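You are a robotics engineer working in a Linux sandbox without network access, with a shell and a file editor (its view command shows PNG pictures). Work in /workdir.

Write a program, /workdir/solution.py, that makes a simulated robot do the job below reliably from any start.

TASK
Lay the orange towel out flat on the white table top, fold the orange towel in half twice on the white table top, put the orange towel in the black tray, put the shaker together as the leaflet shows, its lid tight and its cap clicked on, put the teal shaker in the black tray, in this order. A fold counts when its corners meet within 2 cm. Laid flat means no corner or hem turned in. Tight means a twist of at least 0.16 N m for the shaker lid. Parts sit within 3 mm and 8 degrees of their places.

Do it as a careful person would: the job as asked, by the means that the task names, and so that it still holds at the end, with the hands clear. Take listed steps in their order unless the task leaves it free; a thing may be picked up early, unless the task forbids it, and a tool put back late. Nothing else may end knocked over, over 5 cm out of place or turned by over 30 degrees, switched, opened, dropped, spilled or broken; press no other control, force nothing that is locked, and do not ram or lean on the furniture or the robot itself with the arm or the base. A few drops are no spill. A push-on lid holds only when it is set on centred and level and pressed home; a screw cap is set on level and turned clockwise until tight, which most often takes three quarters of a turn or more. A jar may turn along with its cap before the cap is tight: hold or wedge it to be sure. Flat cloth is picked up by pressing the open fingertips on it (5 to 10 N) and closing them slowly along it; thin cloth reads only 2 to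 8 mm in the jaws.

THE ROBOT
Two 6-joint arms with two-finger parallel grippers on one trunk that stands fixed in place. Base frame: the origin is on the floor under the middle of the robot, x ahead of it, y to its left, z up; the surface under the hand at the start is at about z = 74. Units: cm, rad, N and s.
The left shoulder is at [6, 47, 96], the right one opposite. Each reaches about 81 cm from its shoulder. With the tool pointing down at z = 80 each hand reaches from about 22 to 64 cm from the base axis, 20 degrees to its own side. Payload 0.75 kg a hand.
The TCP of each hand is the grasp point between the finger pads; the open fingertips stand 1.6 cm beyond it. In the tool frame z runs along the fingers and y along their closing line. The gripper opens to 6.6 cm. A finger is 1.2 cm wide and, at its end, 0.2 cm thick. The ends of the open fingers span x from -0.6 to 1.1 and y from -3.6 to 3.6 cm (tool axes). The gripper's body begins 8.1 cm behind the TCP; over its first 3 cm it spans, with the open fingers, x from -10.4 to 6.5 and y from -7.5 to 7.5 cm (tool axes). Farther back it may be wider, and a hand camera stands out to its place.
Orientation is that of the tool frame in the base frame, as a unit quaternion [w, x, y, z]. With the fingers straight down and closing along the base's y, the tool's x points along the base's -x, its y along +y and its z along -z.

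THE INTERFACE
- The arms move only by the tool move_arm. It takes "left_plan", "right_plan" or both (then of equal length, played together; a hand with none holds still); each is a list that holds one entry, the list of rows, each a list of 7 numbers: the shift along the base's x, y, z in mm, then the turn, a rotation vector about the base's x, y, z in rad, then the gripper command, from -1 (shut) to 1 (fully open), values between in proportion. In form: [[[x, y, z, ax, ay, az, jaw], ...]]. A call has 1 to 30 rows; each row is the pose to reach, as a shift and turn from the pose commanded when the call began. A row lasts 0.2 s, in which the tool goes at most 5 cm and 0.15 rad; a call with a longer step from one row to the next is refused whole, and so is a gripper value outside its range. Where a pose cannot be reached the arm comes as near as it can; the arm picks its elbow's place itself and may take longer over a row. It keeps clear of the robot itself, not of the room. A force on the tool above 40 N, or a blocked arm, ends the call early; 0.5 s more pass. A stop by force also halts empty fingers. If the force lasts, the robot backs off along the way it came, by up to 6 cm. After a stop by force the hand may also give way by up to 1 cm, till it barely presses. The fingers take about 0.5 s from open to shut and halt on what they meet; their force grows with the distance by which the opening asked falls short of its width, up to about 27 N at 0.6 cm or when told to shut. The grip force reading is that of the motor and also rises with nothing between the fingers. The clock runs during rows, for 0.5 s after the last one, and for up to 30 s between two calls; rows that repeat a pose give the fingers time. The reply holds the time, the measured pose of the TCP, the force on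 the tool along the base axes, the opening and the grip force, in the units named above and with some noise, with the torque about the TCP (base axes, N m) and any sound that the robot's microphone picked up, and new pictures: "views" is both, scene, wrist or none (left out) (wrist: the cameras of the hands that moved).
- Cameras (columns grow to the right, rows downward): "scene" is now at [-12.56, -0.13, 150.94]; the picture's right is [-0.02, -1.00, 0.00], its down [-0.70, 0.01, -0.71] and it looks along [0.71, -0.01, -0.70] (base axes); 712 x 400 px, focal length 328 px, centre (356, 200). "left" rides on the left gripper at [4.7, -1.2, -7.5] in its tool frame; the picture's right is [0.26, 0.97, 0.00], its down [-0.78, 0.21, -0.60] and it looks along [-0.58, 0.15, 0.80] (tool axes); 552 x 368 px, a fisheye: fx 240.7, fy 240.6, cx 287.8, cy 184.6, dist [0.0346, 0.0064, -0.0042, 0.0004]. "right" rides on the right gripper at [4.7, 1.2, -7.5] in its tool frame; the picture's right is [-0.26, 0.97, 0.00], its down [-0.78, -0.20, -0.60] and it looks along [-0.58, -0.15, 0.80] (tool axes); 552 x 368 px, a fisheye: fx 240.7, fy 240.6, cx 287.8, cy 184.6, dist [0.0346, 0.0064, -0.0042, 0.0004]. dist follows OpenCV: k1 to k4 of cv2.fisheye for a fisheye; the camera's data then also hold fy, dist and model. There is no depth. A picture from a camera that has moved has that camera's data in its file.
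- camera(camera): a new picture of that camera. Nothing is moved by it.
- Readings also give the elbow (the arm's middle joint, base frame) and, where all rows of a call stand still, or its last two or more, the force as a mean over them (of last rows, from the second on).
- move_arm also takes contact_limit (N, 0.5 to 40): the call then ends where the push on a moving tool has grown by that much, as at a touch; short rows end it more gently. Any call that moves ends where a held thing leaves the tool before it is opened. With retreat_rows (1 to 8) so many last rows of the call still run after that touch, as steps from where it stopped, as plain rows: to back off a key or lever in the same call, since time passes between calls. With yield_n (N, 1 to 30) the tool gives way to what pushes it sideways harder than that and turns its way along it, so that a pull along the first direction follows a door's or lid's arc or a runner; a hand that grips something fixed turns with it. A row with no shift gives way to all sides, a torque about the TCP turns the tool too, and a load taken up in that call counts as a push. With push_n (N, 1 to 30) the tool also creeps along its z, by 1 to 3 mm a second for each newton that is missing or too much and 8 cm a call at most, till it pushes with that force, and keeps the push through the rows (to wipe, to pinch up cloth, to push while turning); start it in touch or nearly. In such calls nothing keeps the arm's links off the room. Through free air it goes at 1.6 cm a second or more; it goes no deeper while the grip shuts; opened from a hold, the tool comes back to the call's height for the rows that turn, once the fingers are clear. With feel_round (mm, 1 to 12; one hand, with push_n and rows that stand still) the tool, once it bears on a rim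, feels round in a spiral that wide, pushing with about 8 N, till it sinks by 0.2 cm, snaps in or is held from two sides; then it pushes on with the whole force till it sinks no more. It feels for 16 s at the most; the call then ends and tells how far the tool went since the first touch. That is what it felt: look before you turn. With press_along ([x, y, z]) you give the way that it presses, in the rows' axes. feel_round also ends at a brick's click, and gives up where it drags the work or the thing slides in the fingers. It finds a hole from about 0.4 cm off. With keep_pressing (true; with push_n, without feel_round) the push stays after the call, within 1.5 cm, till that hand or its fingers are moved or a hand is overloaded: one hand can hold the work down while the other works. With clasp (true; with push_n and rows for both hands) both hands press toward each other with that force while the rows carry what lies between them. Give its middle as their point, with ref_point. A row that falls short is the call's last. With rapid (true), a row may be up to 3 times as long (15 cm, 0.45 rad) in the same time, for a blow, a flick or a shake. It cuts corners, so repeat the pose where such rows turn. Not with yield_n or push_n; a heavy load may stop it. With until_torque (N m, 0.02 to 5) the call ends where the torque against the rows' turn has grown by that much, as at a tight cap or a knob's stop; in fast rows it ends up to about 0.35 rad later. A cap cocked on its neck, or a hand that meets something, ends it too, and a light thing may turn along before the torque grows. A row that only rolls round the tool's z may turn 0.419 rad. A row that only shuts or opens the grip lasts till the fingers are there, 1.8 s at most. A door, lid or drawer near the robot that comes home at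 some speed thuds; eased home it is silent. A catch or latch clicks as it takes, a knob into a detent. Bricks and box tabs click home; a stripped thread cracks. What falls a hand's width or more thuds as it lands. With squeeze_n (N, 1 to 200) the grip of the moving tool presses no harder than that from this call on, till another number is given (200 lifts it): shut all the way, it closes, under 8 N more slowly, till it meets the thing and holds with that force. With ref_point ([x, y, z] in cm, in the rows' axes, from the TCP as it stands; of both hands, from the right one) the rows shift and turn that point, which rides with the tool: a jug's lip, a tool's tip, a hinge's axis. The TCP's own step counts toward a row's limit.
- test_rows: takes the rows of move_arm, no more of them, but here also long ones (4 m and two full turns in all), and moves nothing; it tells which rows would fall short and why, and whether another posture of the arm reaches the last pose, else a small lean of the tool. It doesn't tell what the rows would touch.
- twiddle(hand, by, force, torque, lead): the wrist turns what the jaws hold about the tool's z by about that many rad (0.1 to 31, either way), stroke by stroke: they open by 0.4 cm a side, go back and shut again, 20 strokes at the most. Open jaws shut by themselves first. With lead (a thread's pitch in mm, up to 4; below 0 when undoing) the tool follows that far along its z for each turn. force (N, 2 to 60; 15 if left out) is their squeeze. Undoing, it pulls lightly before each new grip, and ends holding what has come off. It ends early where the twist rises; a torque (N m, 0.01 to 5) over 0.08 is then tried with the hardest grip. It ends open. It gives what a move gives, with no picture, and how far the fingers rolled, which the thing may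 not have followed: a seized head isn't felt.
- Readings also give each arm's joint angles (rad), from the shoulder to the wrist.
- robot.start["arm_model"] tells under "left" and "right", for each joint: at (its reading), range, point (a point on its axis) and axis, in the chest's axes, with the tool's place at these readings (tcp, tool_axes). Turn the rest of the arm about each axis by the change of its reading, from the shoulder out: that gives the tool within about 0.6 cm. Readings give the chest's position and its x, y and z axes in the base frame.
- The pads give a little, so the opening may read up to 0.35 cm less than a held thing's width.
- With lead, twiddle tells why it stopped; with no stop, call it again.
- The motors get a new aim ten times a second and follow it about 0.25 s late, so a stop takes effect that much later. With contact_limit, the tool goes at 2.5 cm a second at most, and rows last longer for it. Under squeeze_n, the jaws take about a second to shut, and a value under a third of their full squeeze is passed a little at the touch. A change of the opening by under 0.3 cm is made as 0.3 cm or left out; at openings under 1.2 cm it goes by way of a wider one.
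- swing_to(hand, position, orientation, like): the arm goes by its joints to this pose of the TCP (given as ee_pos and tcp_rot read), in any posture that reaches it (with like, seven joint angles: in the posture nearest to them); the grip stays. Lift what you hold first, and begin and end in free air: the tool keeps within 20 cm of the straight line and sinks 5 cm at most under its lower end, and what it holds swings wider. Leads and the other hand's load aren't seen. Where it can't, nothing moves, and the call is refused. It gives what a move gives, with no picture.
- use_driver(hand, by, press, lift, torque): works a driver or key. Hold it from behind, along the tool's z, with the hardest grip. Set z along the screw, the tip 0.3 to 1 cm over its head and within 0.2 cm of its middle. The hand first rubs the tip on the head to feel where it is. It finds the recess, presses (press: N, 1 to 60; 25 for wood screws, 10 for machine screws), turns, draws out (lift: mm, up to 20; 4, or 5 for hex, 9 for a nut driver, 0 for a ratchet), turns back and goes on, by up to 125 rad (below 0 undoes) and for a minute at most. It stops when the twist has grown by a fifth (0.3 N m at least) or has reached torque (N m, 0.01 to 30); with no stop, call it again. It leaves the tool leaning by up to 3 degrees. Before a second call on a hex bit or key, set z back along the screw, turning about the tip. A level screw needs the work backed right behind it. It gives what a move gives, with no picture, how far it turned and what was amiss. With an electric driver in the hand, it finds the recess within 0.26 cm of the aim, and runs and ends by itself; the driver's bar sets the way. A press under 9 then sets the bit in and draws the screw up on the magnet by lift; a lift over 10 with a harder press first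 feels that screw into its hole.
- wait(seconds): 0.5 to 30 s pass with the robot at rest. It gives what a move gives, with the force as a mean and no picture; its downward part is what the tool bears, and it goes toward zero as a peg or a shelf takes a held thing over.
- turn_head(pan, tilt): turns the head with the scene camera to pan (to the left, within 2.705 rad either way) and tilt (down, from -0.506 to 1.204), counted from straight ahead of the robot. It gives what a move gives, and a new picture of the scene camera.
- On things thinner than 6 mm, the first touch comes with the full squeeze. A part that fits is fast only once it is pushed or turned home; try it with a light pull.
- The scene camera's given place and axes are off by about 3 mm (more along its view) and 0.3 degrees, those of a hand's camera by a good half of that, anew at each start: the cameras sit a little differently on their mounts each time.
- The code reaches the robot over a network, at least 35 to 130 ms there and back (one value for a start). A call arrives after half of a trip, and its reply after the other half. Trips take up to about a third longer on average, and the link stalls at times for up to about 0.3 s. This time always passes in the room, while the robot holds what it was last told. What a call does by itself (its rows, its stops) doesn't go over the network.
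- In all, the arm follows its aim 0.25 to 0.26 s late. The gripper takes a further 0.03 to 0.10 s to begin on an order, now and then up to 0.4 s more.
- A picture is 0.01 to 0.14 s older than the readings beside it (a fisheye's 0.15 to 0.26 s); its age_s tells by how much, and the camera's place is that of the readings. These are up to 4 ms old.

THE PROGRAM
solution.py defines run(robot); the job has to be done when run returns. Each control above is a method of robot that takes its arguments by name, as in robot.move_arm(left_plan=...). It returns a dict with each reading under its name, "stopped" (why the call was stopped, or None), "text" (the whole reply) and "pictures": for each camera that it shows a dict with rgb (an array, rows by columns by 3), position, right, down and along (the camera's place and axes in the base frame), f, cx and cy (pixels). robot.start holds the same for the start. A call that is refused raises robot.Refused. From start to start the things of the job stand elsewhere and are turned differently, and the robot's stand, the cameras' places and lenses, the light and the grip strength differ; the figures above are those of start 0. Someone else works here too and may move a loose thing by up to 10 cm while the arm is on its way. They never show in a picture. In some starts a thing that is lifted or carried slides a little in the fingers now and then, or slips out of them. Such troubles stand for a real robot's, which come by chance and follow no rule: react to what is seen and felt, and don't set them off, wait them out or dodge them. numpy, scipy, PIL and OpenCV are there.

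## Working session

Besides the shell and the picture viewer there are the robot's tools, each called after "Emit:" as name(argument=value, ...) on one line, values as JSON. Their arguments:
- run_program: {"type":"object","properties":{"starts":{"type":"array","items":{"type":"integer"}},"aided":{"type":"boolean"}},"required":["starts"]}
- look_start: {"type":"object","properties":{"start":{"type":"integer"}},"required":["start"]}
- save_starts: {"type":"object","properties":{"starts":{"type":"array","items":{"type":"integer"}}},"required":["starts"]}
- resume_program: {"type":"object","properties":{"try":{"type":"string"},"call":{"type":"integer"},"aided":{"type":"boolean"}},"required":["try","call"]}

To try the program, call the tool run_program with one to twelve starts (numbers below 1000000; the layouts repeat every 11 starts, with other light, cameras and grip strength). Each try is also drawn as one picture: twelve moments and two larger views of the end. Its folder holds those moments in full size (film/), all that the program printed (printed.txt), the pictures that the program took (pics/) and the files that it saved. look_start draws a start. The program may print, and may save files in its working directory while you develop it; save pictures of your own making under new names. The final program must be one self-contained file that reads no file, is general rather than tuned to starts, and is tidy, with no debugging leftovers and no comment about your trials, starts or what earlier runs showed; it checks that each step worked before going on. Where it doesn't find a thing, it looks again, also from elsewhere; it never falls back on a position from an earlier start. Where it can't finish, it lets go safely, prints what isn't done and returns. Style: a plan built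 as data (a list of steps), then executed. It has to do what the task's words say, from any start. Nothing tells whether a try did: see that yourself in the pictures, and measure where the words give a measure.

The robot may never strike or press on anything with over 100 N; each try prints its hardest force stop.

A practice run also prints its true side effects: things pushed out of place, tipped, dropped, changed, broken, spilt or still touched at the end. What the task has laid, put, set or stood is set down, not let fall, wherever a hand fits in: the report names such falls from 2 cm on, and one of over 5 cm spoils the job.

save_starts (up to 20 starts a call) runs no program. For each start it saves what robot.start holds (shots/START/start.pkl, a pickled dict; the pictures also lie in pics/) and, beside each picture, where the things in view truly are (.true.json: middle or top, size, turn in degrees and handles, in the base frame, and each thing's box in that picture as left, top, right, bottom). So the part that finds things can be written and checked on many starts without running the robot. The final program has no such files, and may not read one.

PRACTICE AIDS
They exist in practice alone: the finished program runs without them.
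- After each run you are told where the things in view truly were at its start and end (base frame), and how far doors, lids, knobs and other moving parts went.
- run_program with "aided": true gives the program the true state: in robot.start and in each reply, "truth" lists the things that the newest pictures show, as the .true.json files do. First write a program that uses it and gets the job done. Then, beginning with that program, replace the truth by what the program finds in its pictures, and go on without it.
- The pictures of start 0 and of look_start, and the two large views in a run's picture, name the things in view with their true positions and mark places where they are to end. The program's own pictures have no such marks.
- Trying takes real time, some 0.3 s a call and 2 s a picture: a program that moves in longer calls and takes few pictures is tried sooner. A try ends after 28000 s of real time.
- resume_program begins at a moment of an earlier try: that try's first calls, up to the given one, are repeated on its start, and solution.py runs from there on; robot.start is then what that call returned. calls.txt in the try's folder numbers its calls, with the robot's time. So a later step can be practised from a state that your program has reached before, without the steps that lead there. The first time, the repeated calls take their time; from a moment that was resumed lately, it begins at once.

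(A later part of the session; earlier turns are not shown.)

View /workdir/tmp/a.png

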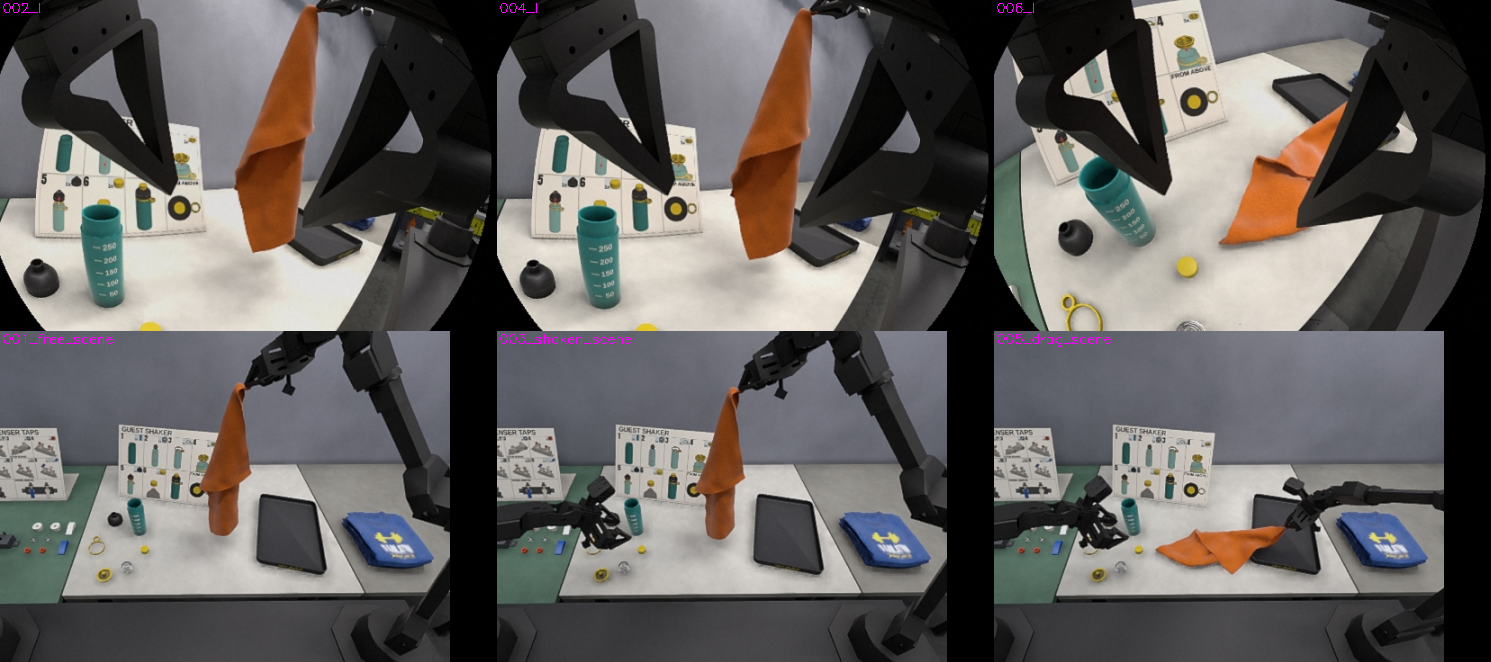

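```bash
cd /workdir && ls -la . src dev runs && cat src/a_core.py
```

```text
.:
total 64
drwxr-xr-x  9 agent agent  4096 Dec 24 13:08 .
drwxr-xr-x 22 root  root   4096 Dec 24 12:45 ..
drwxr-xr-x  2 agent agent  4096 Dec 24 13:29 dev
drwxr-xr-x  2 agent agent  4096 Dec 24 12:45 pics
drwxr-xr-x 14 agent agent  4096 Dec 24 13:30 runs
drwxr-xr-x 22 agent agent  4096 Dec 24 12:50 shots
-rw-r--r--  1 agent agent 22392 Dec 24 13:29 solution.py
drwxr-xr-x  2 agent agent  4096 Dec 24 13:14 src
drwxr-xr-x  3 agent agent  4096 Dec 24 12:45 start0
drwxr-xr-x  3 agent agent  4096 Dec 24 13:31 tmp

dev:
total 48
drwxr-xr-x 2 agent agent 4096 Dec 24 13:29 .
drwxr-xr-x 9 agent agent 4096 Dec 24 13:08 ..
-rw-r--r-- 1 agent agent 2004 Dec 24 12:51 base0.py
-rw-r--r-- 1 agent agent 3744 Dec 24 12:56 base1.py
-rw-r--r-- 1 agent agent  303 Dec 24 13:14 build.py
-rw-r--r-- 1 agent agent  682 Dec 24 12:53 cam0.py
-rw-r--r-- 1 agent agent  827 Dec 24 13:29 dry.py
-rw-r--r-- 1 agent agent 2032 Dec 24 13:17 harness.py
-rw-r--r-- 1 agent agent  867 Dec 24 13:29 mos.py
-rw-r--r-- 1 agent agent 2743 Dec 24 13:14 x1.py
-rw-r--r-- 1 agent agent 1315 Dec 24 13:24 x2.py
-rw-r--r-- 1 agent agent  920 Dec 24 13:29 x3.py

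runs:
total 56
drwxr-xr-x 14 agent agent 4096 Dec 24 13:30 .
drwxr-xr-x  9 agent agent 4096 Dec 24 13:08 ..
drwxr-xr-x  3 agent agent 4096 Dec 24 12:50 002_start1
drwxr-xr-x  4 agent agent 4096 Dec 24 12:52 003_start0
drwxr-xr-x  4 agent agent 4096 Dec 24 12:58 004_start2
drwxr-xr-x  4 agent agent 4096 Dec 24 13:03 005_start10
drwxr-xr-x  4 agent agent 4096 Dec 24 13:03 005_start7
drwxr-xr-x  5 agent agent 4096 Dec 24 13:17 006_start4
drwxr-xr-x  5 agent agent 4096 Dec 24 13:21 007_start4
drwxr-xr-x  5 agent agent 4096 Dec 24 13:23 008_start4
drwxr-xr-x  5 agent agent 4096 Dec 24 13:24 009_start4
drwxr-xr-x  5 agent agent 4096 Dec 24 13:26 010_start4
drwxr-xr-x  4 agent agent 4096 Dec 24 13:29 011_start4
drwxr-xr-x  5 agent agent 4096 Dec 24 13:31 012_start4

src:
total 32
drwxr-xr-x 2 agent agent  4096 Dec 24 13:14 .
drwxr-xr-x 9 agent agent  4096 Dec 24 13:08 ..
-rw-r--r-- 1 agent agent  6157 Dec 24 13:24 a_core.py
-rw-r--r-- 1 agent agent 13283 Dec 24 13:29 b_rig.py
"""Spread, fold and stow a towel, then build a shaker and stow it, with two arms.

Units are cm, N and degrees (joints: rad) in the robot's base frame. The job is the
list PLAN at the end of this file; run() executes it step by step.
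"""
import itertools

import cv2
import numpy as np
from scipy import ndimage
from scipy.optimize import least_squares
from scipy.spatial.transform import Rotation

UP = np.array([0.0, 0.0, 1.0])
FINGERS_DOWN = np.diag([-1.0, 1.0, -1.0])
TIP = 1.6                 # the fingertips stand this far beyond the TCP
FULL_OPENING = 6.6


class Trouble(Exception):
    """A step cannot be finished."""


# ---------------------------------------------------------------- geometry

def unit(v):
    v = np.asarray(v, float)
    return v / np.maximum(np.linalg.norm(v, axis=-1, keepdims=True), 1e-12)


def norm(v):
    return float(np.linalg.norm(v))


def expm(rotvec):
    return cv2.Rodrigues(np.asarray(rotvec, float))[0]


def logm(R):
    return Rotation.from_matrix(R).as_rotvec()


def turn(axis, degrees):
    return expm(unit(axis) * np.radians(degrees))


def heading(degrees):
    return np.array([np.cos(np.radians(degrees)), np.sin(np.radians(degrees)), 0.0])


def bearing(v):
    return float(np.degrees(np.arctan2(v[1], v[0])))


def wrap(degrees, period=360.0):
    return (degrees + period / 2) % period - period / 2


def at(point, z):
    return np.array([point[0], point[1], z], float)


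def tool(yaw=0.0, lean=0.0, toward=None):
    """Fingers down, hand camera looking along `yaw`, fingertips leant toward a bearing."""
    side = heading((yaw if toward is None else toward) - 90)
    return turn(side, lean) @ turn(UP, yaw) @ FINGERS_DOWN


# ---------------------------------------------------------------- cameras

class View:
    """A picture together with the pose and the lens of its camera."""

    def __init__(self, picture, position=None, axes=None):
        self.picture = picture
        self.rgb = np.ascontiguousarray(picture["rgb"], np.uint8)
        self.p = np.array(picture["position"], float) if position is None else position
        self.R = camera_axes(picture) if axes is None else axes
        self.focal = np.array([picture["f"], picture.get("fy", picture["f"])], float)
        self.centre = np.array([picture["cx"], picture["cy"]], float) - 0.5
        self.fisheye = picture.get("model") == "fisheye"
        self.dist = np.array(picture["dist"], float) if self.fisheye else None

    def _bend(self, angle):
        return angle * np.polyval(np.r_[self.dist[::-1], 1.0], angle ** 2)

    def project(self, points):
        q = (np.asarray(points, float) - self.p) @ self.R
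        if not self.fisheye:
            return q[..., :2] / np.maximum(q[..., 2:], 1e-6) * self.focal + self.centre
        r = np.maximum(np.hypot(q[..., 0], q[..., 1]), 1e-9)
        scale = self._bend(np.minimum(np.arctan2(r, q[..., 2]), 1.7)) / r
        return q[..., :2] * scale[..., None] * self.focal + self.centre

    def own_rays(self, pixels):
        xy = (np.asarray(pixels, float) - self.centre) / self.focal
        if not self.fisheye:
            return unit(np.concatenate([xy, np.ones_like(xy[..., :1])], -1))
        r = np.maximum(np.linalg.norm(xy, axis=-1, keepdims=True), 1e-9)
        angles = np.linspace(0, 1.6, 400)
        angle = np.interp(r, self._bend(angles), angles)
        return np.concatenate([xy / r * np.sin(angle), np.cos(angle)], -1)

    def rays(self, pixels):
        return self.own_rays(pixels) @ self.R.T

    def on_level(self, pixels, z):
        """Where the rays through these pixels meet the level plane at height z."""
        d = self.rays(pixels)
        return self.p + d * ((z - self.p[2]) / np.minimum(d[..., 2:], -1e-3))

    def sample(self, image, pixels):
        grid = np.asarray(pixels, np.float32).reshape(-1, pixels.shape[-2], 2)
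        out = cv2.remap(image, grid, None, cv2.INTER_LINEAR, borderMode=cv2.BORDER_CONSTANT)
        return out.reshape(pixels.shape[:-1] + image.shape[2:])


def camera_axes(picture):
    axes = np.array([picture["right"], picture["down"], picture["along"]], float).T
    return Rotation.from_matrix(axes).as_matrix()


# ---------------------------------------------------------------- arms

class Kinematics:
    """The arm as its motors read it."""

    def __init__(self, model, chest):
        self.used = [i for i, a in enumerate(model["axis"]) if norm(a) > 0.5]
        self.zero = np.array(model["at"])[self.used]
        self.points = np.array(model["point"])[self.used] + chest
        self.axes = unit(np.array(model["axis"])[self.used])
        self.tcp = np.array(model["tcp"]) + chest
        self.R = Rotation.from_matrix(np.array(model["tool_axes"]).T).as_matrix()
        self.low, self.high = (np.array(model["range"])[self.used] + [0.02, -0.02]).T
        self.low[2] = 0.48        # the elbow stays short of stretched
        self.shoulder = self.points[1]

    def forward(self, q):
        R, t, axes, points = np.eye(3), np.zeros(3), [], []
        for axis, point, angle in zip(self.axes, self.points, q - self.zero):
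            axes.append(R @ axis)
            points.append(R @ point + t)
            Q = expm(axis * angle)
            t, R = t + R @ (point - Q @ point), R @ Q
        p, axes = R @ self.tcp + t, np.array(axes)
        return p, R @ self.R, np.vstack([np.cross(axes, p - np.array(points)).T, axes.T])

    def inverse(self, p, R, q, offsets):
        """Joint angles near q that give this pose, or None."""
        for _ in range(50):
            p1, R1, J = self.forward(q + offsets)
            miss = np.r_[p - p1, 20 * logm(R @ R1.T)]
            if norm(miss) < 0.005:
                return q
            J[3:] *= 20
            step = J.T @ np.linalg.solve(J @ J.T + 0.5 * np.eye(6), miss)
            q = np.clip(q + step * min(1, 0.3 / max(abs(step).max(), 1e-9)), self.low, self.high)
        return q if norm(miss) < 0.1 else None

    def levers(self, q):
        """How far the hand's weight hangs out from each joint, in m."""
        _, R, J = self.forward(q)
        return (J[:3] + np.cross(J[3:].T, -12 * R[:, 2] - 2 * R[:, 0]).T)[2] / 100
```

```bash
cd /workdir && cat src/b_rig.py && cat dev/harness.py dev/build.py dev/x1.py
```

```text
class Arm:
    """One arm: its readings, its calibration and the friction in its joints."""

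    BAND = np.array([4.0, 12.0, 8.5, 2.0, 2.4, 4.5]) * 1e-3    # dead band of each joint
    SAG = np.array([0.0, 42.0, 35.0, 0.0, 0.0, 0.0]) * 1e-3    # droop per metre of lever

    def __init__(self, side, start):
        self.side = side
        self.sign = 1.0 if side == "left" else -1.0
        self.kin = Kinematics(start["arm_model"][side], np.array(start["chest position"]))
        self.offsets, self.shift = np.zeros(6), np.zeros(3)
        self.read(start)
        self.aim = self.q + self.sag(self.q)
        self.jaw = 1.0
        picture = start["pictures"][side]
        p, R = self.pose()
        self.camera_p, self.camera_R = R.T @ (picture["position"] - p), R.T @ camera_axes(picture)

    def read(self, reply):
        self.q = np.array(reply[self.side + "_joint angles"])[self.kin.used]
        self.opening = reply[self.side + "_opening"]

    def sag(self, q):
        return self.SAG * self.kin.levers(q)

    def pose(self, q=None):
        p, R, _ = self.kin.forward((self.q if q is None else q) + self.offsets)
        return p + self.shift, R

    @property
    def p(self):
        return self.pose()[0]

    @property
    def R(self):
        return self.pose()[1]

    def solve(self, p, R, q=None):
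        if q is None:
            away = p - self.kin.shoulder
            q = np.array([-self.sign * np.arctan2(away[1], away[0]), 0.3, 1.3, 0.0, 1.3, 0.0])
            R0 = self.kin.forward(q)[1]
            q[5] = self.kin.forward(q)[2][3:, 5] @ logm(R @ R0.T)
        return self.kin.inverse(p - self.shift, R, q, self.offsets)

    def outward(self, p):
        return bearing(p[:2] - self.kin.shoulder[:2])

    def reaches(self, p, R, spare=1.0):
        p = np.asarray(p, float)
        return self.solve(p + spare * unit(p - self.kin.shoulder), R) is not None

    def leaning(self, points, yaw=None, least=0, most=90):
        """The most upright tool that reaches all these points."""
        points = np.atleast_2d(np.asarray(points, float))
        yaw = self.outward(points[0]) if yaw is None else yaw
        for lean in np.arange(least, most + 1, 3):
            if all(self.reaches(p, tool(yaw, lean)) for p in points):
                return tool(yaw, lean)
        raise Trouble(f"the {self.side} hand cannot reach {np.round(points[0])}")

    def view(self, picture, q=None):
        p, R = self.pose(q)
        return View(picture, p + R @ self.camera_p, R @ self.camera_R)

    def aims(self, path):
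        """Joint commands that make the tool follow the path in spite of droop and friction."""
        q, rest = self.q, self.q
        slack = np.clip((self.aim - q - self.sag(q)) / self.BAND, -1, 1)
        aims = []
        for p, R, _ in path:
            q = self.solve(p, R, q)
            if q is None:
                raise Trouble(f"the {self.side} hand cannot reach {np.round(p)}")
            moves = abs(q - rest) > 0.0008
            slack, rest = np.where(moves, np.sign(q - rest), slack), np.where(moves, q, rest)
            aims.append(rest + self.sag(rest) + self.BAND * slack)
        return aims

    def rows(self, aims, jaws):
        p0, R0, _ = self.kin.forward(self.aim)
        poses = [self.kin.forward(aim) for aim in aims]
        return [[float(v) for v in np.r_[10 * (p - p0), logm(R @ R0.T), jaw]]
                for (p, R, _), jaw in zip(poses, jaws)]

    def loosen(self):
        """In free air the command lies within the dead band of the reading."""
        rest = self.q + self.sag(self.q)
        self.aim = rest + np.clip(self.aim - rest, -self.BAND, self.BAND)


def jaw_for(opening):
    return float(np.clip(2 * opening / FULL_OPENING - 1, -1, 1))


def rows_needed(poses, speed):
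    length = sum(norm(b[0] - a[0]) for a, b in zip(poses, poses[1:]))
    angle = sum(norm(logm(b[1] @ a[1].T)) for a, b in zip(poses, poses[1:]))
    return int(np.ceil(1.25 * max(length / (0.2 * speed), angle / 0.1, 0.7)))


def glide(poses, count):
    """`count` poses along the polyline through these, easing in and out."""
    spans = [max(norm(b[0] - a[0]), 25 * norm(logm(b[1] @ a[1].T)), 1e-6)
             for a, b in zip(poses, poses[1:])]
    marks = np.r_[0, np.cumsum(spans)] / sum(spans)
    t = (np.arange(count) + 0.5) / count
    pace = np.minimum(1, np.minimum(t, 1 - t) / 0.18 + 0.05)
    out = []
    for s in np.cumsum(pace) / pace.sum():
        k = min(np.searchsorted(marks, s) - 1, len(spans) - 1)
        u = (s - marks[k]) / (marks[k + 1] - marks[k])
        (p0, R0), (p1, R1) = poses[k], poses[k + 1]
        out.append((p0 + u * (p1 - p0), expm(u * logm(R1 @ R0.T)) @ R0))
    return out


class Rig:
    """The robot, moved in calibrated coordinates."""

    def __init__(self, robot):
        self.robot = robot
        self.left, self.right = Arm("left", robot.start), Arm("right", robot.start)
        self.arms = (self.left, self.right)
        self.scene_shift, self.scene_turn = np.zeros(3), np.eye(3)
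        self.reply = robot.start

    def other(self, arm):
        return self.right if arm is self.left else self.left

    def call(self, name, **arguments):
        try:
            self.reply = getattr(self.robot, name)(**arguments)
        except self.robot.Refused as refusal:
            raise Trouble(f"{name} was refused: {refusal}")
        for arm in self.arms:
            arm.read(self.reply)
        return self.reply

    def send(self, commands, free=True, **options):
        """Play joint commands, {arm: (aims, jaws)}; tell whether all rows ran."""
        count = max(len(aims) for aims, _ in commands.values())
        for first in range(0, count, 30):
            steps = range(first, min(first + 30, count))
            parts = {arm: ([aims[min(k, len(aims) - 1)] for k in steps],
                           [jaws[min(k, len(jaws) - 1)] for k in steps])
                     for arm, (aims, jaws) in commands.items()}
            plans = {arm.side + "_plan": [arm.rows(*part)] for arm, part in parts.items()}
            stopped = self.call("move_arm", **plans, **options)["stopped"]
            for arm, (aims, jaws) in parts.items():
                arm.aim = arm.q + arm.sag(arm.q) if stopped else aims[-1]
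                arm.jaw = jaws[-1]
            if stopped:
                return False
        for arm in commands:
            if free:
                arm.loosen()
        return True

    def follow(self, routes, speed=12.0, opening=None, hold=1, free=True, **options):
        """Move the hands together, each through its list of (position, axes)."""
        routes = {arm: [arm.pose()] + [(np.asarray(p, float), R) for p, R in poses]
                  for arm, poses in routes.items()}
        count = max(rows_needed(poses, speed) for poses in routes.values())
        for _ in range(4):
            commands = {}
            for arm, poses in routes.items():
                jaw = arm.jaw if opening is None else jaw_for(opening)
                path = [(p, R, jaw) for p, R in glide(poses, count)]
                path += path[-1:] * hold
                commands[arm] = (arm.aims(path), [jaw] * len(path))
            if all(self.steps_fit(arm, aims) for arm, (aims, _) in commands.items()):
                break
            count = int(count * 1.4) + 1
        return self.send(commands, free, **options)

    @staticmethod
    def steps_fit(arm, aims):
        poses = [arm.kin.forward(aim) for aim in [arm.aim] + aims]
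        return all(norm(b[0] - a[0]) < 4.8 and norm(logm(b[1] @ a[1].T)) < 0.145
                   for a, b in zip(poses, poses[1:]))

    def move(self, arm, p=None, R=None, **options):
        pose = (arm.p if p is None else p, arm.R if R is None else R)
        return self.follow({arm: [pose]}, **options)

    def settle(self, arm, p, R, within=0.08, **options):
        """Move there and correct until the readings agree."""
        for _ in range(4):
            if not self.move(arm, p, R, **options):
                return False
            if norm(arm.p - p) < within and norm(logm(arm.R @ R.T)) < 0.012:
                break
        return True

    def grip(self, arms, opening, rows=1, **options):
        """Change only the opening, over so many rows."""
        commands = {}
        for arm in arms:
            jaws = np.linspace(arm.jaw, jaw_for(opening), rows + 1)[1:]
            commands[arm] = ([arm.aim] * (rows + 2), list(jaws))
        return self.send(commands, free=False, **options)

    def picture(self, camera):
        return self.robot.camera(camera=camera)["pictures"][camera]

    def look(self, arm):
        return arm.view(self.picture(arm.side))

    def scene(self, picture=None):
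        picture = picture or self.picture("scene")
        return View(picture, picture["position"] + self.scene_shift,
                    self.scene_turn @ camera_axes(picture))


# ---------------------------------------------------------------- calibration

TABLE = 74.0              # the calibrated frame is tied to the table top by touch


def features(view):
    grey = cv2.cvtColor(view.rgb, cv2.COLOR_RGB2GRAY)
    dark = (grey < 0.3 * np.percentile(grey, 90)).astype(np.uint8)
    robot_body = cv2.morphologyEx(dark, cv2.MORPH_OPEN, np.ones((21 if view.fisheye else 13,) * 2))
    sift = cv2.SIFT_create(contrastThreshold=0.015)
    points, codes = sift.detectAndCompute(grey, 1 - cv2.dilate(robot_body, np.ones((9, 9))))
    if len(points) < 2:
        return np.zeros((0, 3)), np.zeros((0, 128))
    pixels = np.array([point.pt for point in points]) - 0.25
    return view.own_rays(pixels), np.sqrt(codes / codes.sum(1, keepdims=True))


def match_views(views):
    """Pairs of rays, in camera axes, that two pictures have to the same spot."""
    found = [features(view) for view in views]
    pairs = []
    for i, j in itertools.combinations(range(len(views)), 2):
        (rays_i, codes_i), (rays_j, codes_j) = found[i], found[j]
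        if min(len(rays_i), len(rays_j)) < 2:
            continue
        a, b = rays_i @ views[i].R.T, rays_j @ views[j].R.T
        spots = views[i].p + a * (TABLE + 3 - views[i].p[2]) / np.minimum(a[:, 2:], -0.05)
        near = unit(spots - views[j].p) @ b.T > np.cos(np.radians(22))
        likeness = np.where(near, codes_i @ codes_j.T, 0)
        best = likeness.argmax(1)
        second, first = np.sqrt(np.maximum(2 - 2 * np.sort(likeness, 1)[:, -2:], 0)).T
        mutual = likeness.argmax(0)[best] == np.arange(len(a))
        for k in np.nonzero(mutual & (first < 0.75 * second) & (first < 0.49))[0]:
            pairs.append((i, j, rays_i[k], rays_j[best[k]]))
    return [np.array(column) for column in zip(*pairs)]


class Calibration:
    """Joint offsets and camera mounts, from what the cameras see in common and from touches."""

    HAND = np.r_[np.radians([1.5, 1, 1, 3, 3, 3]), [0.3] * 3, np.radians([0.2] * 3), [0.08] * 3]
    SPREAD = np.r_[HAND, HAND, np.radians([0.3] * 3), [0.3] * 3]

    def __init__(self, rig, shots, scene_picture):
        self.rig, self.shots, self.scene_picture = rig, shots, scene_picture
        self.mounts = [(arm.camera_p, arm.camera_R) for arm in rig.arms]
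        self.touches = []
        self.x = np.zeros(len(self.SPREAD))
        self.pairs = match_views(self.views())
        if not self.pairs:
            raise Trouble("the cameras see nothing in common")

    def views(self):
        return [arm.view(picture, q) for arm, q, picture in self.shots] + [self.rig.scene(self.scene_picture)]

    def adopt(self, x):
        x = x * self.SPREAD
        for arm, (p, R), own in zip(self.rig.arms, self.mounts, x[:30].reshape(2, 15)):
            arm.offsets, arm.shift = own[:6], own[6:9]
            arm.camera_R, arm.camera_p = expm(own[9:12]) @ R, p + own[12:]
        self.rig.scene_turn, self.rig.scene_shift = expm(x[30:33]), x[33:]

    def misses(self, x):
        """By how many pixels each pair of rays fails to meet."""
        self.adopt(x)
        views = self.views()
        places, axes = np.array([v.p for v in views]), np.array([v.R for v in views])
        i, j, a, b = self.pairs
        a, b = np.einsum("nij,nj->ni", axes[i], a), np.einsum("nij,nj->ni", axes[j], b)
        base = unit(places[j] - places[i])
        na, nb = np.cross(base, a), np.cross(base, b)
        return 240 * (na * b).sum(1) / np.sqrt((na ** 2).sum(1) + (nb ** 2).sum(1) + 1e-9)

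    def fit(self, scales):
        def residuals(x):
            seen = self.misses(x) * weights
            felt = [(lowest_tip(*arm.pose(q), 0.0) - TABLE) / 0.03 for arm, q in self.touches]
            return np.r_[seen, felt, x]

        for scale in scales:
            weights = 1 / (1 + (self.misses(self.x) / scale) ** 2) / max(scale, 1.5)
            self.x = least_squares(residuals, self.x, max_nfev=3).x
        good = abs(self.misses(self.x)) < 1.2
        owners = np.array([arm.side for arm, _, _ in self.shots] + ["scene"])
        return {side: int((good & ((owners[self.pairs[0]] == side) | (owners[self.pairs[1]] == side))).sum())
                for side in ("left", "right", "scene")}


def lowest_tip(p, R, opening):
    """The height of the lowest corner of the fingertips."""
    return p[2] + TIP * R[2, 2] - 0.3 * abs(R[2, 0]) - (opening / 2 + 0.2) * abs(R[2, 1])


# ================= development harness =================
import pickle, os, time, traceback
np.set_printoptions(precision=2, suppress=True, linewidth=170)
class Spy:
    def __init__(s, robot, n=0): s.robot = robot; s.Refused = robot.Refused; s.start = robot.start; s.n = n; s.truth = {}; s.note(robot.start)
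    def note(s, r):
        for t in r.get('truth', []): s.truth[t['name']] = t
    def __getattr__(s, name):
        if name.startswith('__'): raise AttributeError(name)
        def f(**k):
            s.n += 1
            r = getattr(s.robot, name)(**k); s.note(r)
            if r.get('stopped'): print('   [%d] %s STOPPED: %s' % (s.n, name, r['stopped']))
            known = ('time', 'left_', 'right_', 'chest', 'head', 'left joints', 'right joints', 'taken', 'stopped')
            extra = [l for l in r['text'].split('\n') if not l.startswith(known)]
            if extra: print('   [%d] %s: %s' % (s.n, name, ' | '.join(extra)[:500]))
            return r
        return f
def checkpoint(obj, rig, name):
    spy = rig.robot; rig.robot = None; reply = rig.reply; rig.reply = None
    with open('ck_%s.pkl' % name, 'wb') as f: Pk(f).dump((obj, spy.n))
    rig.robot = spy; rig.reply = reply
    print('== checkpoint', name, 'call', spy.n, 't', reply.get('time'), 'real %.0f' % (time.time() - T0))
class Pk(pickle.Pickler):
    def persistent_id(s, o): return o.__name__ if (isinstance(o, type) or callable(o)) and globals().get(getattr(o, '__name__', '')) is o and getattr(o, '__module__', '') == __name__ else None
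class Unp(pickle.Unpickler):
    def persistent_load(s, n): return globals()[n]
def restore(path): return Unp(open('/workdir/runs/' + path, 'rb')).load()
SHOT = [0]
def keep(view, name, **extra):
    SHOT[0] += 1; os.makedirs('v', exist_ok=True); base = 'v/%03d_%s' % (SHOT[0], name)
    cv2.imwrite(base + '.png', view.rgb[:, :, ::-1])
    pickle.dump(dict(picture={k: v for k, v in view.picture.items()}, p=view.p, R=view.R, **extra), open(base + '.pkl', 'wb'))
    return view
T0 = time.time()
import sys,glob
parts=[open(f).read() for f in sorted(glob.glob('/workdir/src/*.py'))]
if len(sys.argv)>1: parts+=[open('/workdir/dev/harness.py').read(),open(sys.argv[1]).read()]
s=''.join(parts); compile(s,'solution.py','exec'); open('/workdir/solution.py','w').write(s); print(s.count('\n'),'lines')
LEFT_VIEWS = [((33,30,102),0,0,0),((42,45,98),-60,10,-60),((30,38,104),-20,22,0),((50,45,100),-85,12,-130),((48,24,99),20,18,-40),((30,20,98),15,15,100),((38,14,99),55,12,-45),((42,12,100),-20,30,-45)]
RIGHT_VIEWS = [((33,-28,102),20,8,20),((45,-35,98),60,20,80),((30,-35,100),-40,10,-10),((48,-22,97),30,20,30),((52,-15,98),85,20,40),((40,-5,98),45,30,55),((30,-8,96),20,15,100),((38,-10,92),70,10,20)]
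def run(robot):
    rig = Rig(Spy(robot)); L, R = rig.arms
    rig.follow({L: [((25,55,104), tool(0))], R: [((25,-55,104), tool(0))]})
    scene = rig.call('turn_head', pan=0.0, tilt=0.8)['pictures']['scene']
    shots = []
    for arm, poses in ((L, LEFT_VIEWS), (R, RIGHT_VIEWS)):
        for p, *o in poses:
            rig.move(arm, p, tool(*o), hold=2)
            print(arm.side, 'err', arm.p - p, np.degrees(logm(arm.R @ tool(*o).T)))
            shots.append((arm, arm.q, rig.picture(arm.side)))
        rig.move(arm, (25, 55*arm.sign, 104), tool(0))
    t = time.process_time()
    cal = Calibration(rig, shots, scene); print(cal.fit((12, 6, 3, 1.5, .8, .8)), time.process_time() - t)
    def show():
        for a in rig.arms: print(a.side, np.degrees(a.offsets), a.shift, a.camera_p)
        print(np.degrees(logm(rig.scene_turn)), rig.scene_shift)
    show()
    for arm, spot, yaw in ((L, (33, 2), -45), (R, (45, -18), 30), (R, (32,-8), 45)):
        O = tool(yaw)
        rig.follow({arm: [(at(spot, 98), O), (at(spot, 79), O)]}, opening=0)
        keep(rig.look(arm), 'shut')
        rig.settle(arm, at(spot, 77.5), O); print('settled', arm.p - at(spot, 77.5))
        rig.move(arm, at(spot, 74.8), O, speed=2, free=False); print('touch', arm.p, lowest_tip(*arm.pose(), 0))
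        cal.touches.append((arm, arm.q))
        rig.move(arm, at(spot, 80), O, opening=6.6); print('up', arm.p); keep(rig.look(arm), 'open', q=arm.q)
        rig.move(arm, at(spot, 98), O); rig.move(arm, (25, 55*arm.sign, 104), tool(0))
    print(cal.fit((.8, .8))); show()
    keep(rig.scene(), 'scene')
    checkpoint(rig, rig, 'cal')
    T = rig.robot.truth
    for name, z in (('yellow strainer', 80), ('carry ring', 79), ('shaker lid', 83), ('spout cap', 79.5), ('whisk ball', 81), ('teal shaker', 93)):
        c = T[name]['centre']
        for yaw, lean, dz in ((0, 0, 4), (0, 0, 0), (-50, 20, -1.5)):
            if name in ('whisk ball','spout cap') and lean: continue
            p = at(c, z + dz) - lean/20*2.5*heading(yaw); O = tool(yaw, lean)
            if L.solve(p, O) is None: print('skip', name); continue
            if dz == 4: rig.move(L, at(L.p, 98)); rig.move(L, at(p, 98), O)
            rig.settle(L, p, O); print(name, L.p - p); keep(rig.look(L), name.split()[-1], tcp=L.pose(), truth=T[name])
    rig.move(L, at(L.p, 98))
```

```bash
cd /workdir && cat dev/x2.py dev/x3.py dev/dry.py dev/mos.py; ls runs/012_start4 runs/012_start4/v runs/012_start4/film; cat shots/0/pics/000_scene.true.json | head -150
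```

```text
def tw(rig, tag):
    v = keep(rig.scene(), tag + '_scene'); t = rig.robot.truth['orange towel']; print(tag, t['own_corners'], t['lies_open'], t['top_z'], 'open', rig.left.opening, rig.right.opening)
def run(robot):
    rig, n = restore('007_start4/ck_cal.pkl'); rig.robot = Spy(robot, n); L, R = rig.arms
    for a in rig.arms: a.kin.high += .06; a.kin.low -= .06; a.kin.low[2] = .48
    rig.move(R, (52,-8,96), tool(40, 30)); keep(rig.look(R), 'r')
    rig.move(R, (52,-6,86), tool(40, 20)); keep(rig.look(R), 'r')
    O = tool(42, 40); g = np.array([57.3, -1.0, 0])
    rig.settle(R, at(g, 78), O, opening=4.0); keep(rig.look(R), 'r')
    rig.move(R, at(g, 74.9), O, speed=2, free=False); print(R.p, lowest_tip(*R.pose(), 4)); keep(rig.look(R), 'r')
    rig.grip([R], 0, rows=10); print(R.p, R.opening); keep(rig.look(R), 'r')
    rig.move(R, at(g, 80), O, speed=5); tw(rig, 'lift'); keep(rig.look(R), 'r')
    rig.move(R, (60,-8,88), O, speed=8); tw(rig, 'lift')
    rig.move(R, (58,-15,104), O, speed=8); tw(rig, 'lift')
    rig.move(R, (48,-14,120), tool(42, 45), speed=8); tw(rig, 'lift'); keep(rig.look(R), 'r')
    checkpoint(rig, rig, 'hang')
    rig.move(L, (32,12,100), tool(-55, 25)); keep(rig.look(L), 'l')
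    rig.move(L, (32,8,92), tool(-55, 45)); keep(rig.look(L), 'l')
    print(time.time() - T0)
def tw(rig, tag):
    v = keep(rig.scene(), tag + '_scene'); t = rig.robot.truth['orange towel']; print(tag, t['own_corners'], t['lies_open'], t['top_z'], 'open', rig.left.opening, rig.right.opening)
def run(robot):
    rig, n = restore('010_start4/ck_hang.pkl'); rig.robot = Spy(robot, n); L, R = rig.arms
    rig.move(R, (44,-14,131), R.leaning((44,-14,131), least=45), speed=10); rig.call('wait', seconds=2); tw(rig, 'free')
    rig.move(L, (30,16,100), tool(-55, 45)); keep(rig.look(L), 'l')
    p, O = R.pose()
    rig.follow({R: [(p + [0,0,d], O) for d in (-5,0,-5,0,-5,0)]}, speed=24); rig.call('wait', seconds=2);  tw(rig, 'shaken'); keep(rig.look(L), 'l')
    rig.follow({R: [((42,0,127), tool(50,85)), ((42,-6,118), tool(50,60)), ((42,-20,100), tool(45,35)), ((42,-36,88), tool(45,25))]}, speed=12); tw(rig, 'drag')
    rig.move(L, (36,12,98), tool(-55, 5)); keep(rig.look(L), 'l')
    print(time.time() - T0)
# kinematic dry run of solution.py: catches reach errors and typos in open-loop experiments
import runpy,pickle,os,numpy as np,copy
os.makedirs('/workdir/tmp/dry',exist_ok=True); os.chdir('/workdir/tmp/dry')
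g=runpy.run_path('/workdir/solution.py'); G=g['run'].__globals__
import json
start=pickle.load(open('/workdir/shots/4/start.pkl','rb')); start['truth']=json.load(open('/workdir/shots/0/pics/000_scene.true.json'))['things']
rigs=[]
old=G['Rig'].send
def send(self,commands,free=True,**o):
    for arm,(aims,jaws) in commands.items():
        arm.aim=aims[-1]; arm.jaw=jaws[-1]; arm.q=arm.aim-arm.sag(arm.aim)
    self.reply=start; return True
G['Rig'].send=send
G['Rig'].call=lambda self,name,**k: start
class R:
    Refused=ValueError
    def camera(s,camera): return start
R.start=start
g['run'](R()); print('dry ok')
import sys,cv2,numpy as np,glob
# usage: mos.py out cols scale rot180 files...
out,cols,sc,r=sys.argv[1],int(sys.argv[2]),float(sys.argv[3]),int(sys.argv[4])
import os
if os.path.exists(out): os.remove(out)
ims=[]
for f in sys.argv[5:]:
    crop=None
    if ':' in f: f,c=f.split(':'); crop=list(map(int,c.split(',')))
    im=cv2.imread(f)
    if crop: im=im[crop[1]:crop[3],crop[0]:crop[2]]
    if r and 'scene' not in f: im=im[::-1,::-1]
    im=cv2.resize(im,None,fx=sc,fy=sc,interpolation=cv2.INTER_CUBIC if sc>1 else cv2.INTER_AREA)
    cv2.putText(im,f.split('/')[-1][:-4],(2,12),0,0.45,(255,0,255),1)
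    ims.append(im)
H=max(i.shape[0] for i in ims);W=max(i.shape[1] for i in ims)
rows=(len(ims)+cols-1)//cols
M=np.zeros((rows*H,cols*W,3),np.uint8)
for k,i in enumerate(ims): M[k//cols*H:k//cols*H+i.shape[0],k%cols*W:k%cols*W+i.shape[1]]=i
cv2.imwrite(out,M)
runs/012_start4:
calls.txt
film
film.png
pics
printed.txt
solution.py
v

runs/012_start4/film:
00_191s.png
01_191s.png
02_196s.png
03_196s.png
04_196s.png
05_206s.png
06_206s.png
07_214s.png
08_214s.png
09_214s.png
10_217s.png
11_217s.png

runs/012_start4/v:
001_free_scene.pkl
001_free_scene.png
002_l.pkl
002_l.png
003_shaken_scene.pkl
003_shaken_scene.png
004_l.pkl
004_l.png
005_drag_scene.pkl
005_drag_scene.png
006_l.pkl
006_l.png
{"time_s": 0.0, "things": [{"name": "orange towel", "centre": [62.5, 12.7, 76.5], "corners": [[56.5, -2.1, 74.3], [61.9, -1.9, 74.8], [68.7, 22.5, 74.3], [58.1, 23.6, 75.3]], "top_z": 82.8, "own_corners": [[65.9, 21.6, 74.3], [59.9, 7.1, 74.3], [56.5, -2.1, 74.3], [67.2, 23.5, 74.3]], "lies_open": 0.24, "box": [273, 182, 360, 219]}, {"name": "white table top", "top": [59.5, -9.0, 74.0], "size": [95.2, 68.0], "yaw": -90.0}, {"name": "black tray", "top": [52.1, -42.5, 74.4], "size": [22.4, 34.4], "yaw": -99.0}, {"name": "teal shaker", "centre": [49.6, 15.8, 81.5], "size": [5.7, 5.7, 15.0], "yaw": -106.0, "tilt": 0, "foot_top_z": [74.0, 89.0], "box": [285, 195, 310, 244]}, {"name": "whisk ball", "centre": [41.0, 9.6, 75.8], "size": [3.8, 3.8, 3.6], "yaw": -88.0, "tilt": 0, "foot_top_z": [74.0, 77.6], "box": [312, 250, 326, 264]}, {"name": "yellow strainer", "centre": [34.0, 34.8, 75.1], "size": [5.1, 5.1, 2.2], "yaw": -79.0, "tilt": 0, "foot_top_z": [74.0, 76.2], "box": [211, 273, 232, 291]}, {"name": "carry ring", "centre": [44.3, 30.1, 74.4], "size": [8.3, 5.9, 0.8], "yaw": 16.0, "tilt":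 0, "foot_top_z": [74.0, 74.8], "box": [238, 239, 260, 264]}, {"name": "shaker lid", "centre": [54.9, 27.5, 76.3], "size": [6.0, 6.0, 4.7], "yaw": 87.0, "tilt": 0, "foot_top_z": [74.0, 78.7], "box": [254, 211, 275, 231]}, {"name": "spout cap", "centre": [35.7, 11.7, 74.8], "size": [2.9, 2.9, 1.6], "yaw": 89.0, "tilt": 0, "foot_top_z": [74.0, 75.6], "box": [304, 269, 316, 281]}, {"name": "blue tap lever", "centre": [42.7, 44.7, 74.8], "size": [2.2, 5.7, 1.6], "yaw": -90.0, "tilt": 0, "foot_top_z": [74.0, 75.7], "box": [188, 246, 203, 265]}, {"name": "white tap lever", "centre": [51.7, 44.7, 74.8], "size": [2.2, 5.7, 1.6], "yaw": -90.0, "tilt": 0, "foot_top_z": [74.0, 75.7], "box": [199, 222, 212, 240]}, {"name": "orange seal cup", "centre": [41.5, 51.8, 74.6], "size": [1.9, 1.9, 1.2], "yaw": -90.0, "tilt": 0, "foot_top_z": [74.0, 75.2], "box": [164, 255, 173, 263]}, {"name": "coil spring", "centre": [46.5, 51.7, 74.7], "size": [1.4, 1.4, 1.4], "yaw": -90.0, "tilt": 0, "foot_top_z": [74.0, 75.4]}, {"name": "screw bonnet", "centre": [52.5, 50.8, 74.8], "size": [3.4, 3.4, 1.7], "yaw": 90.0, "tilt": 0, "foot_top_z": [74.0, 75.7], "box": [179, 223, 193, 235]}]}
```

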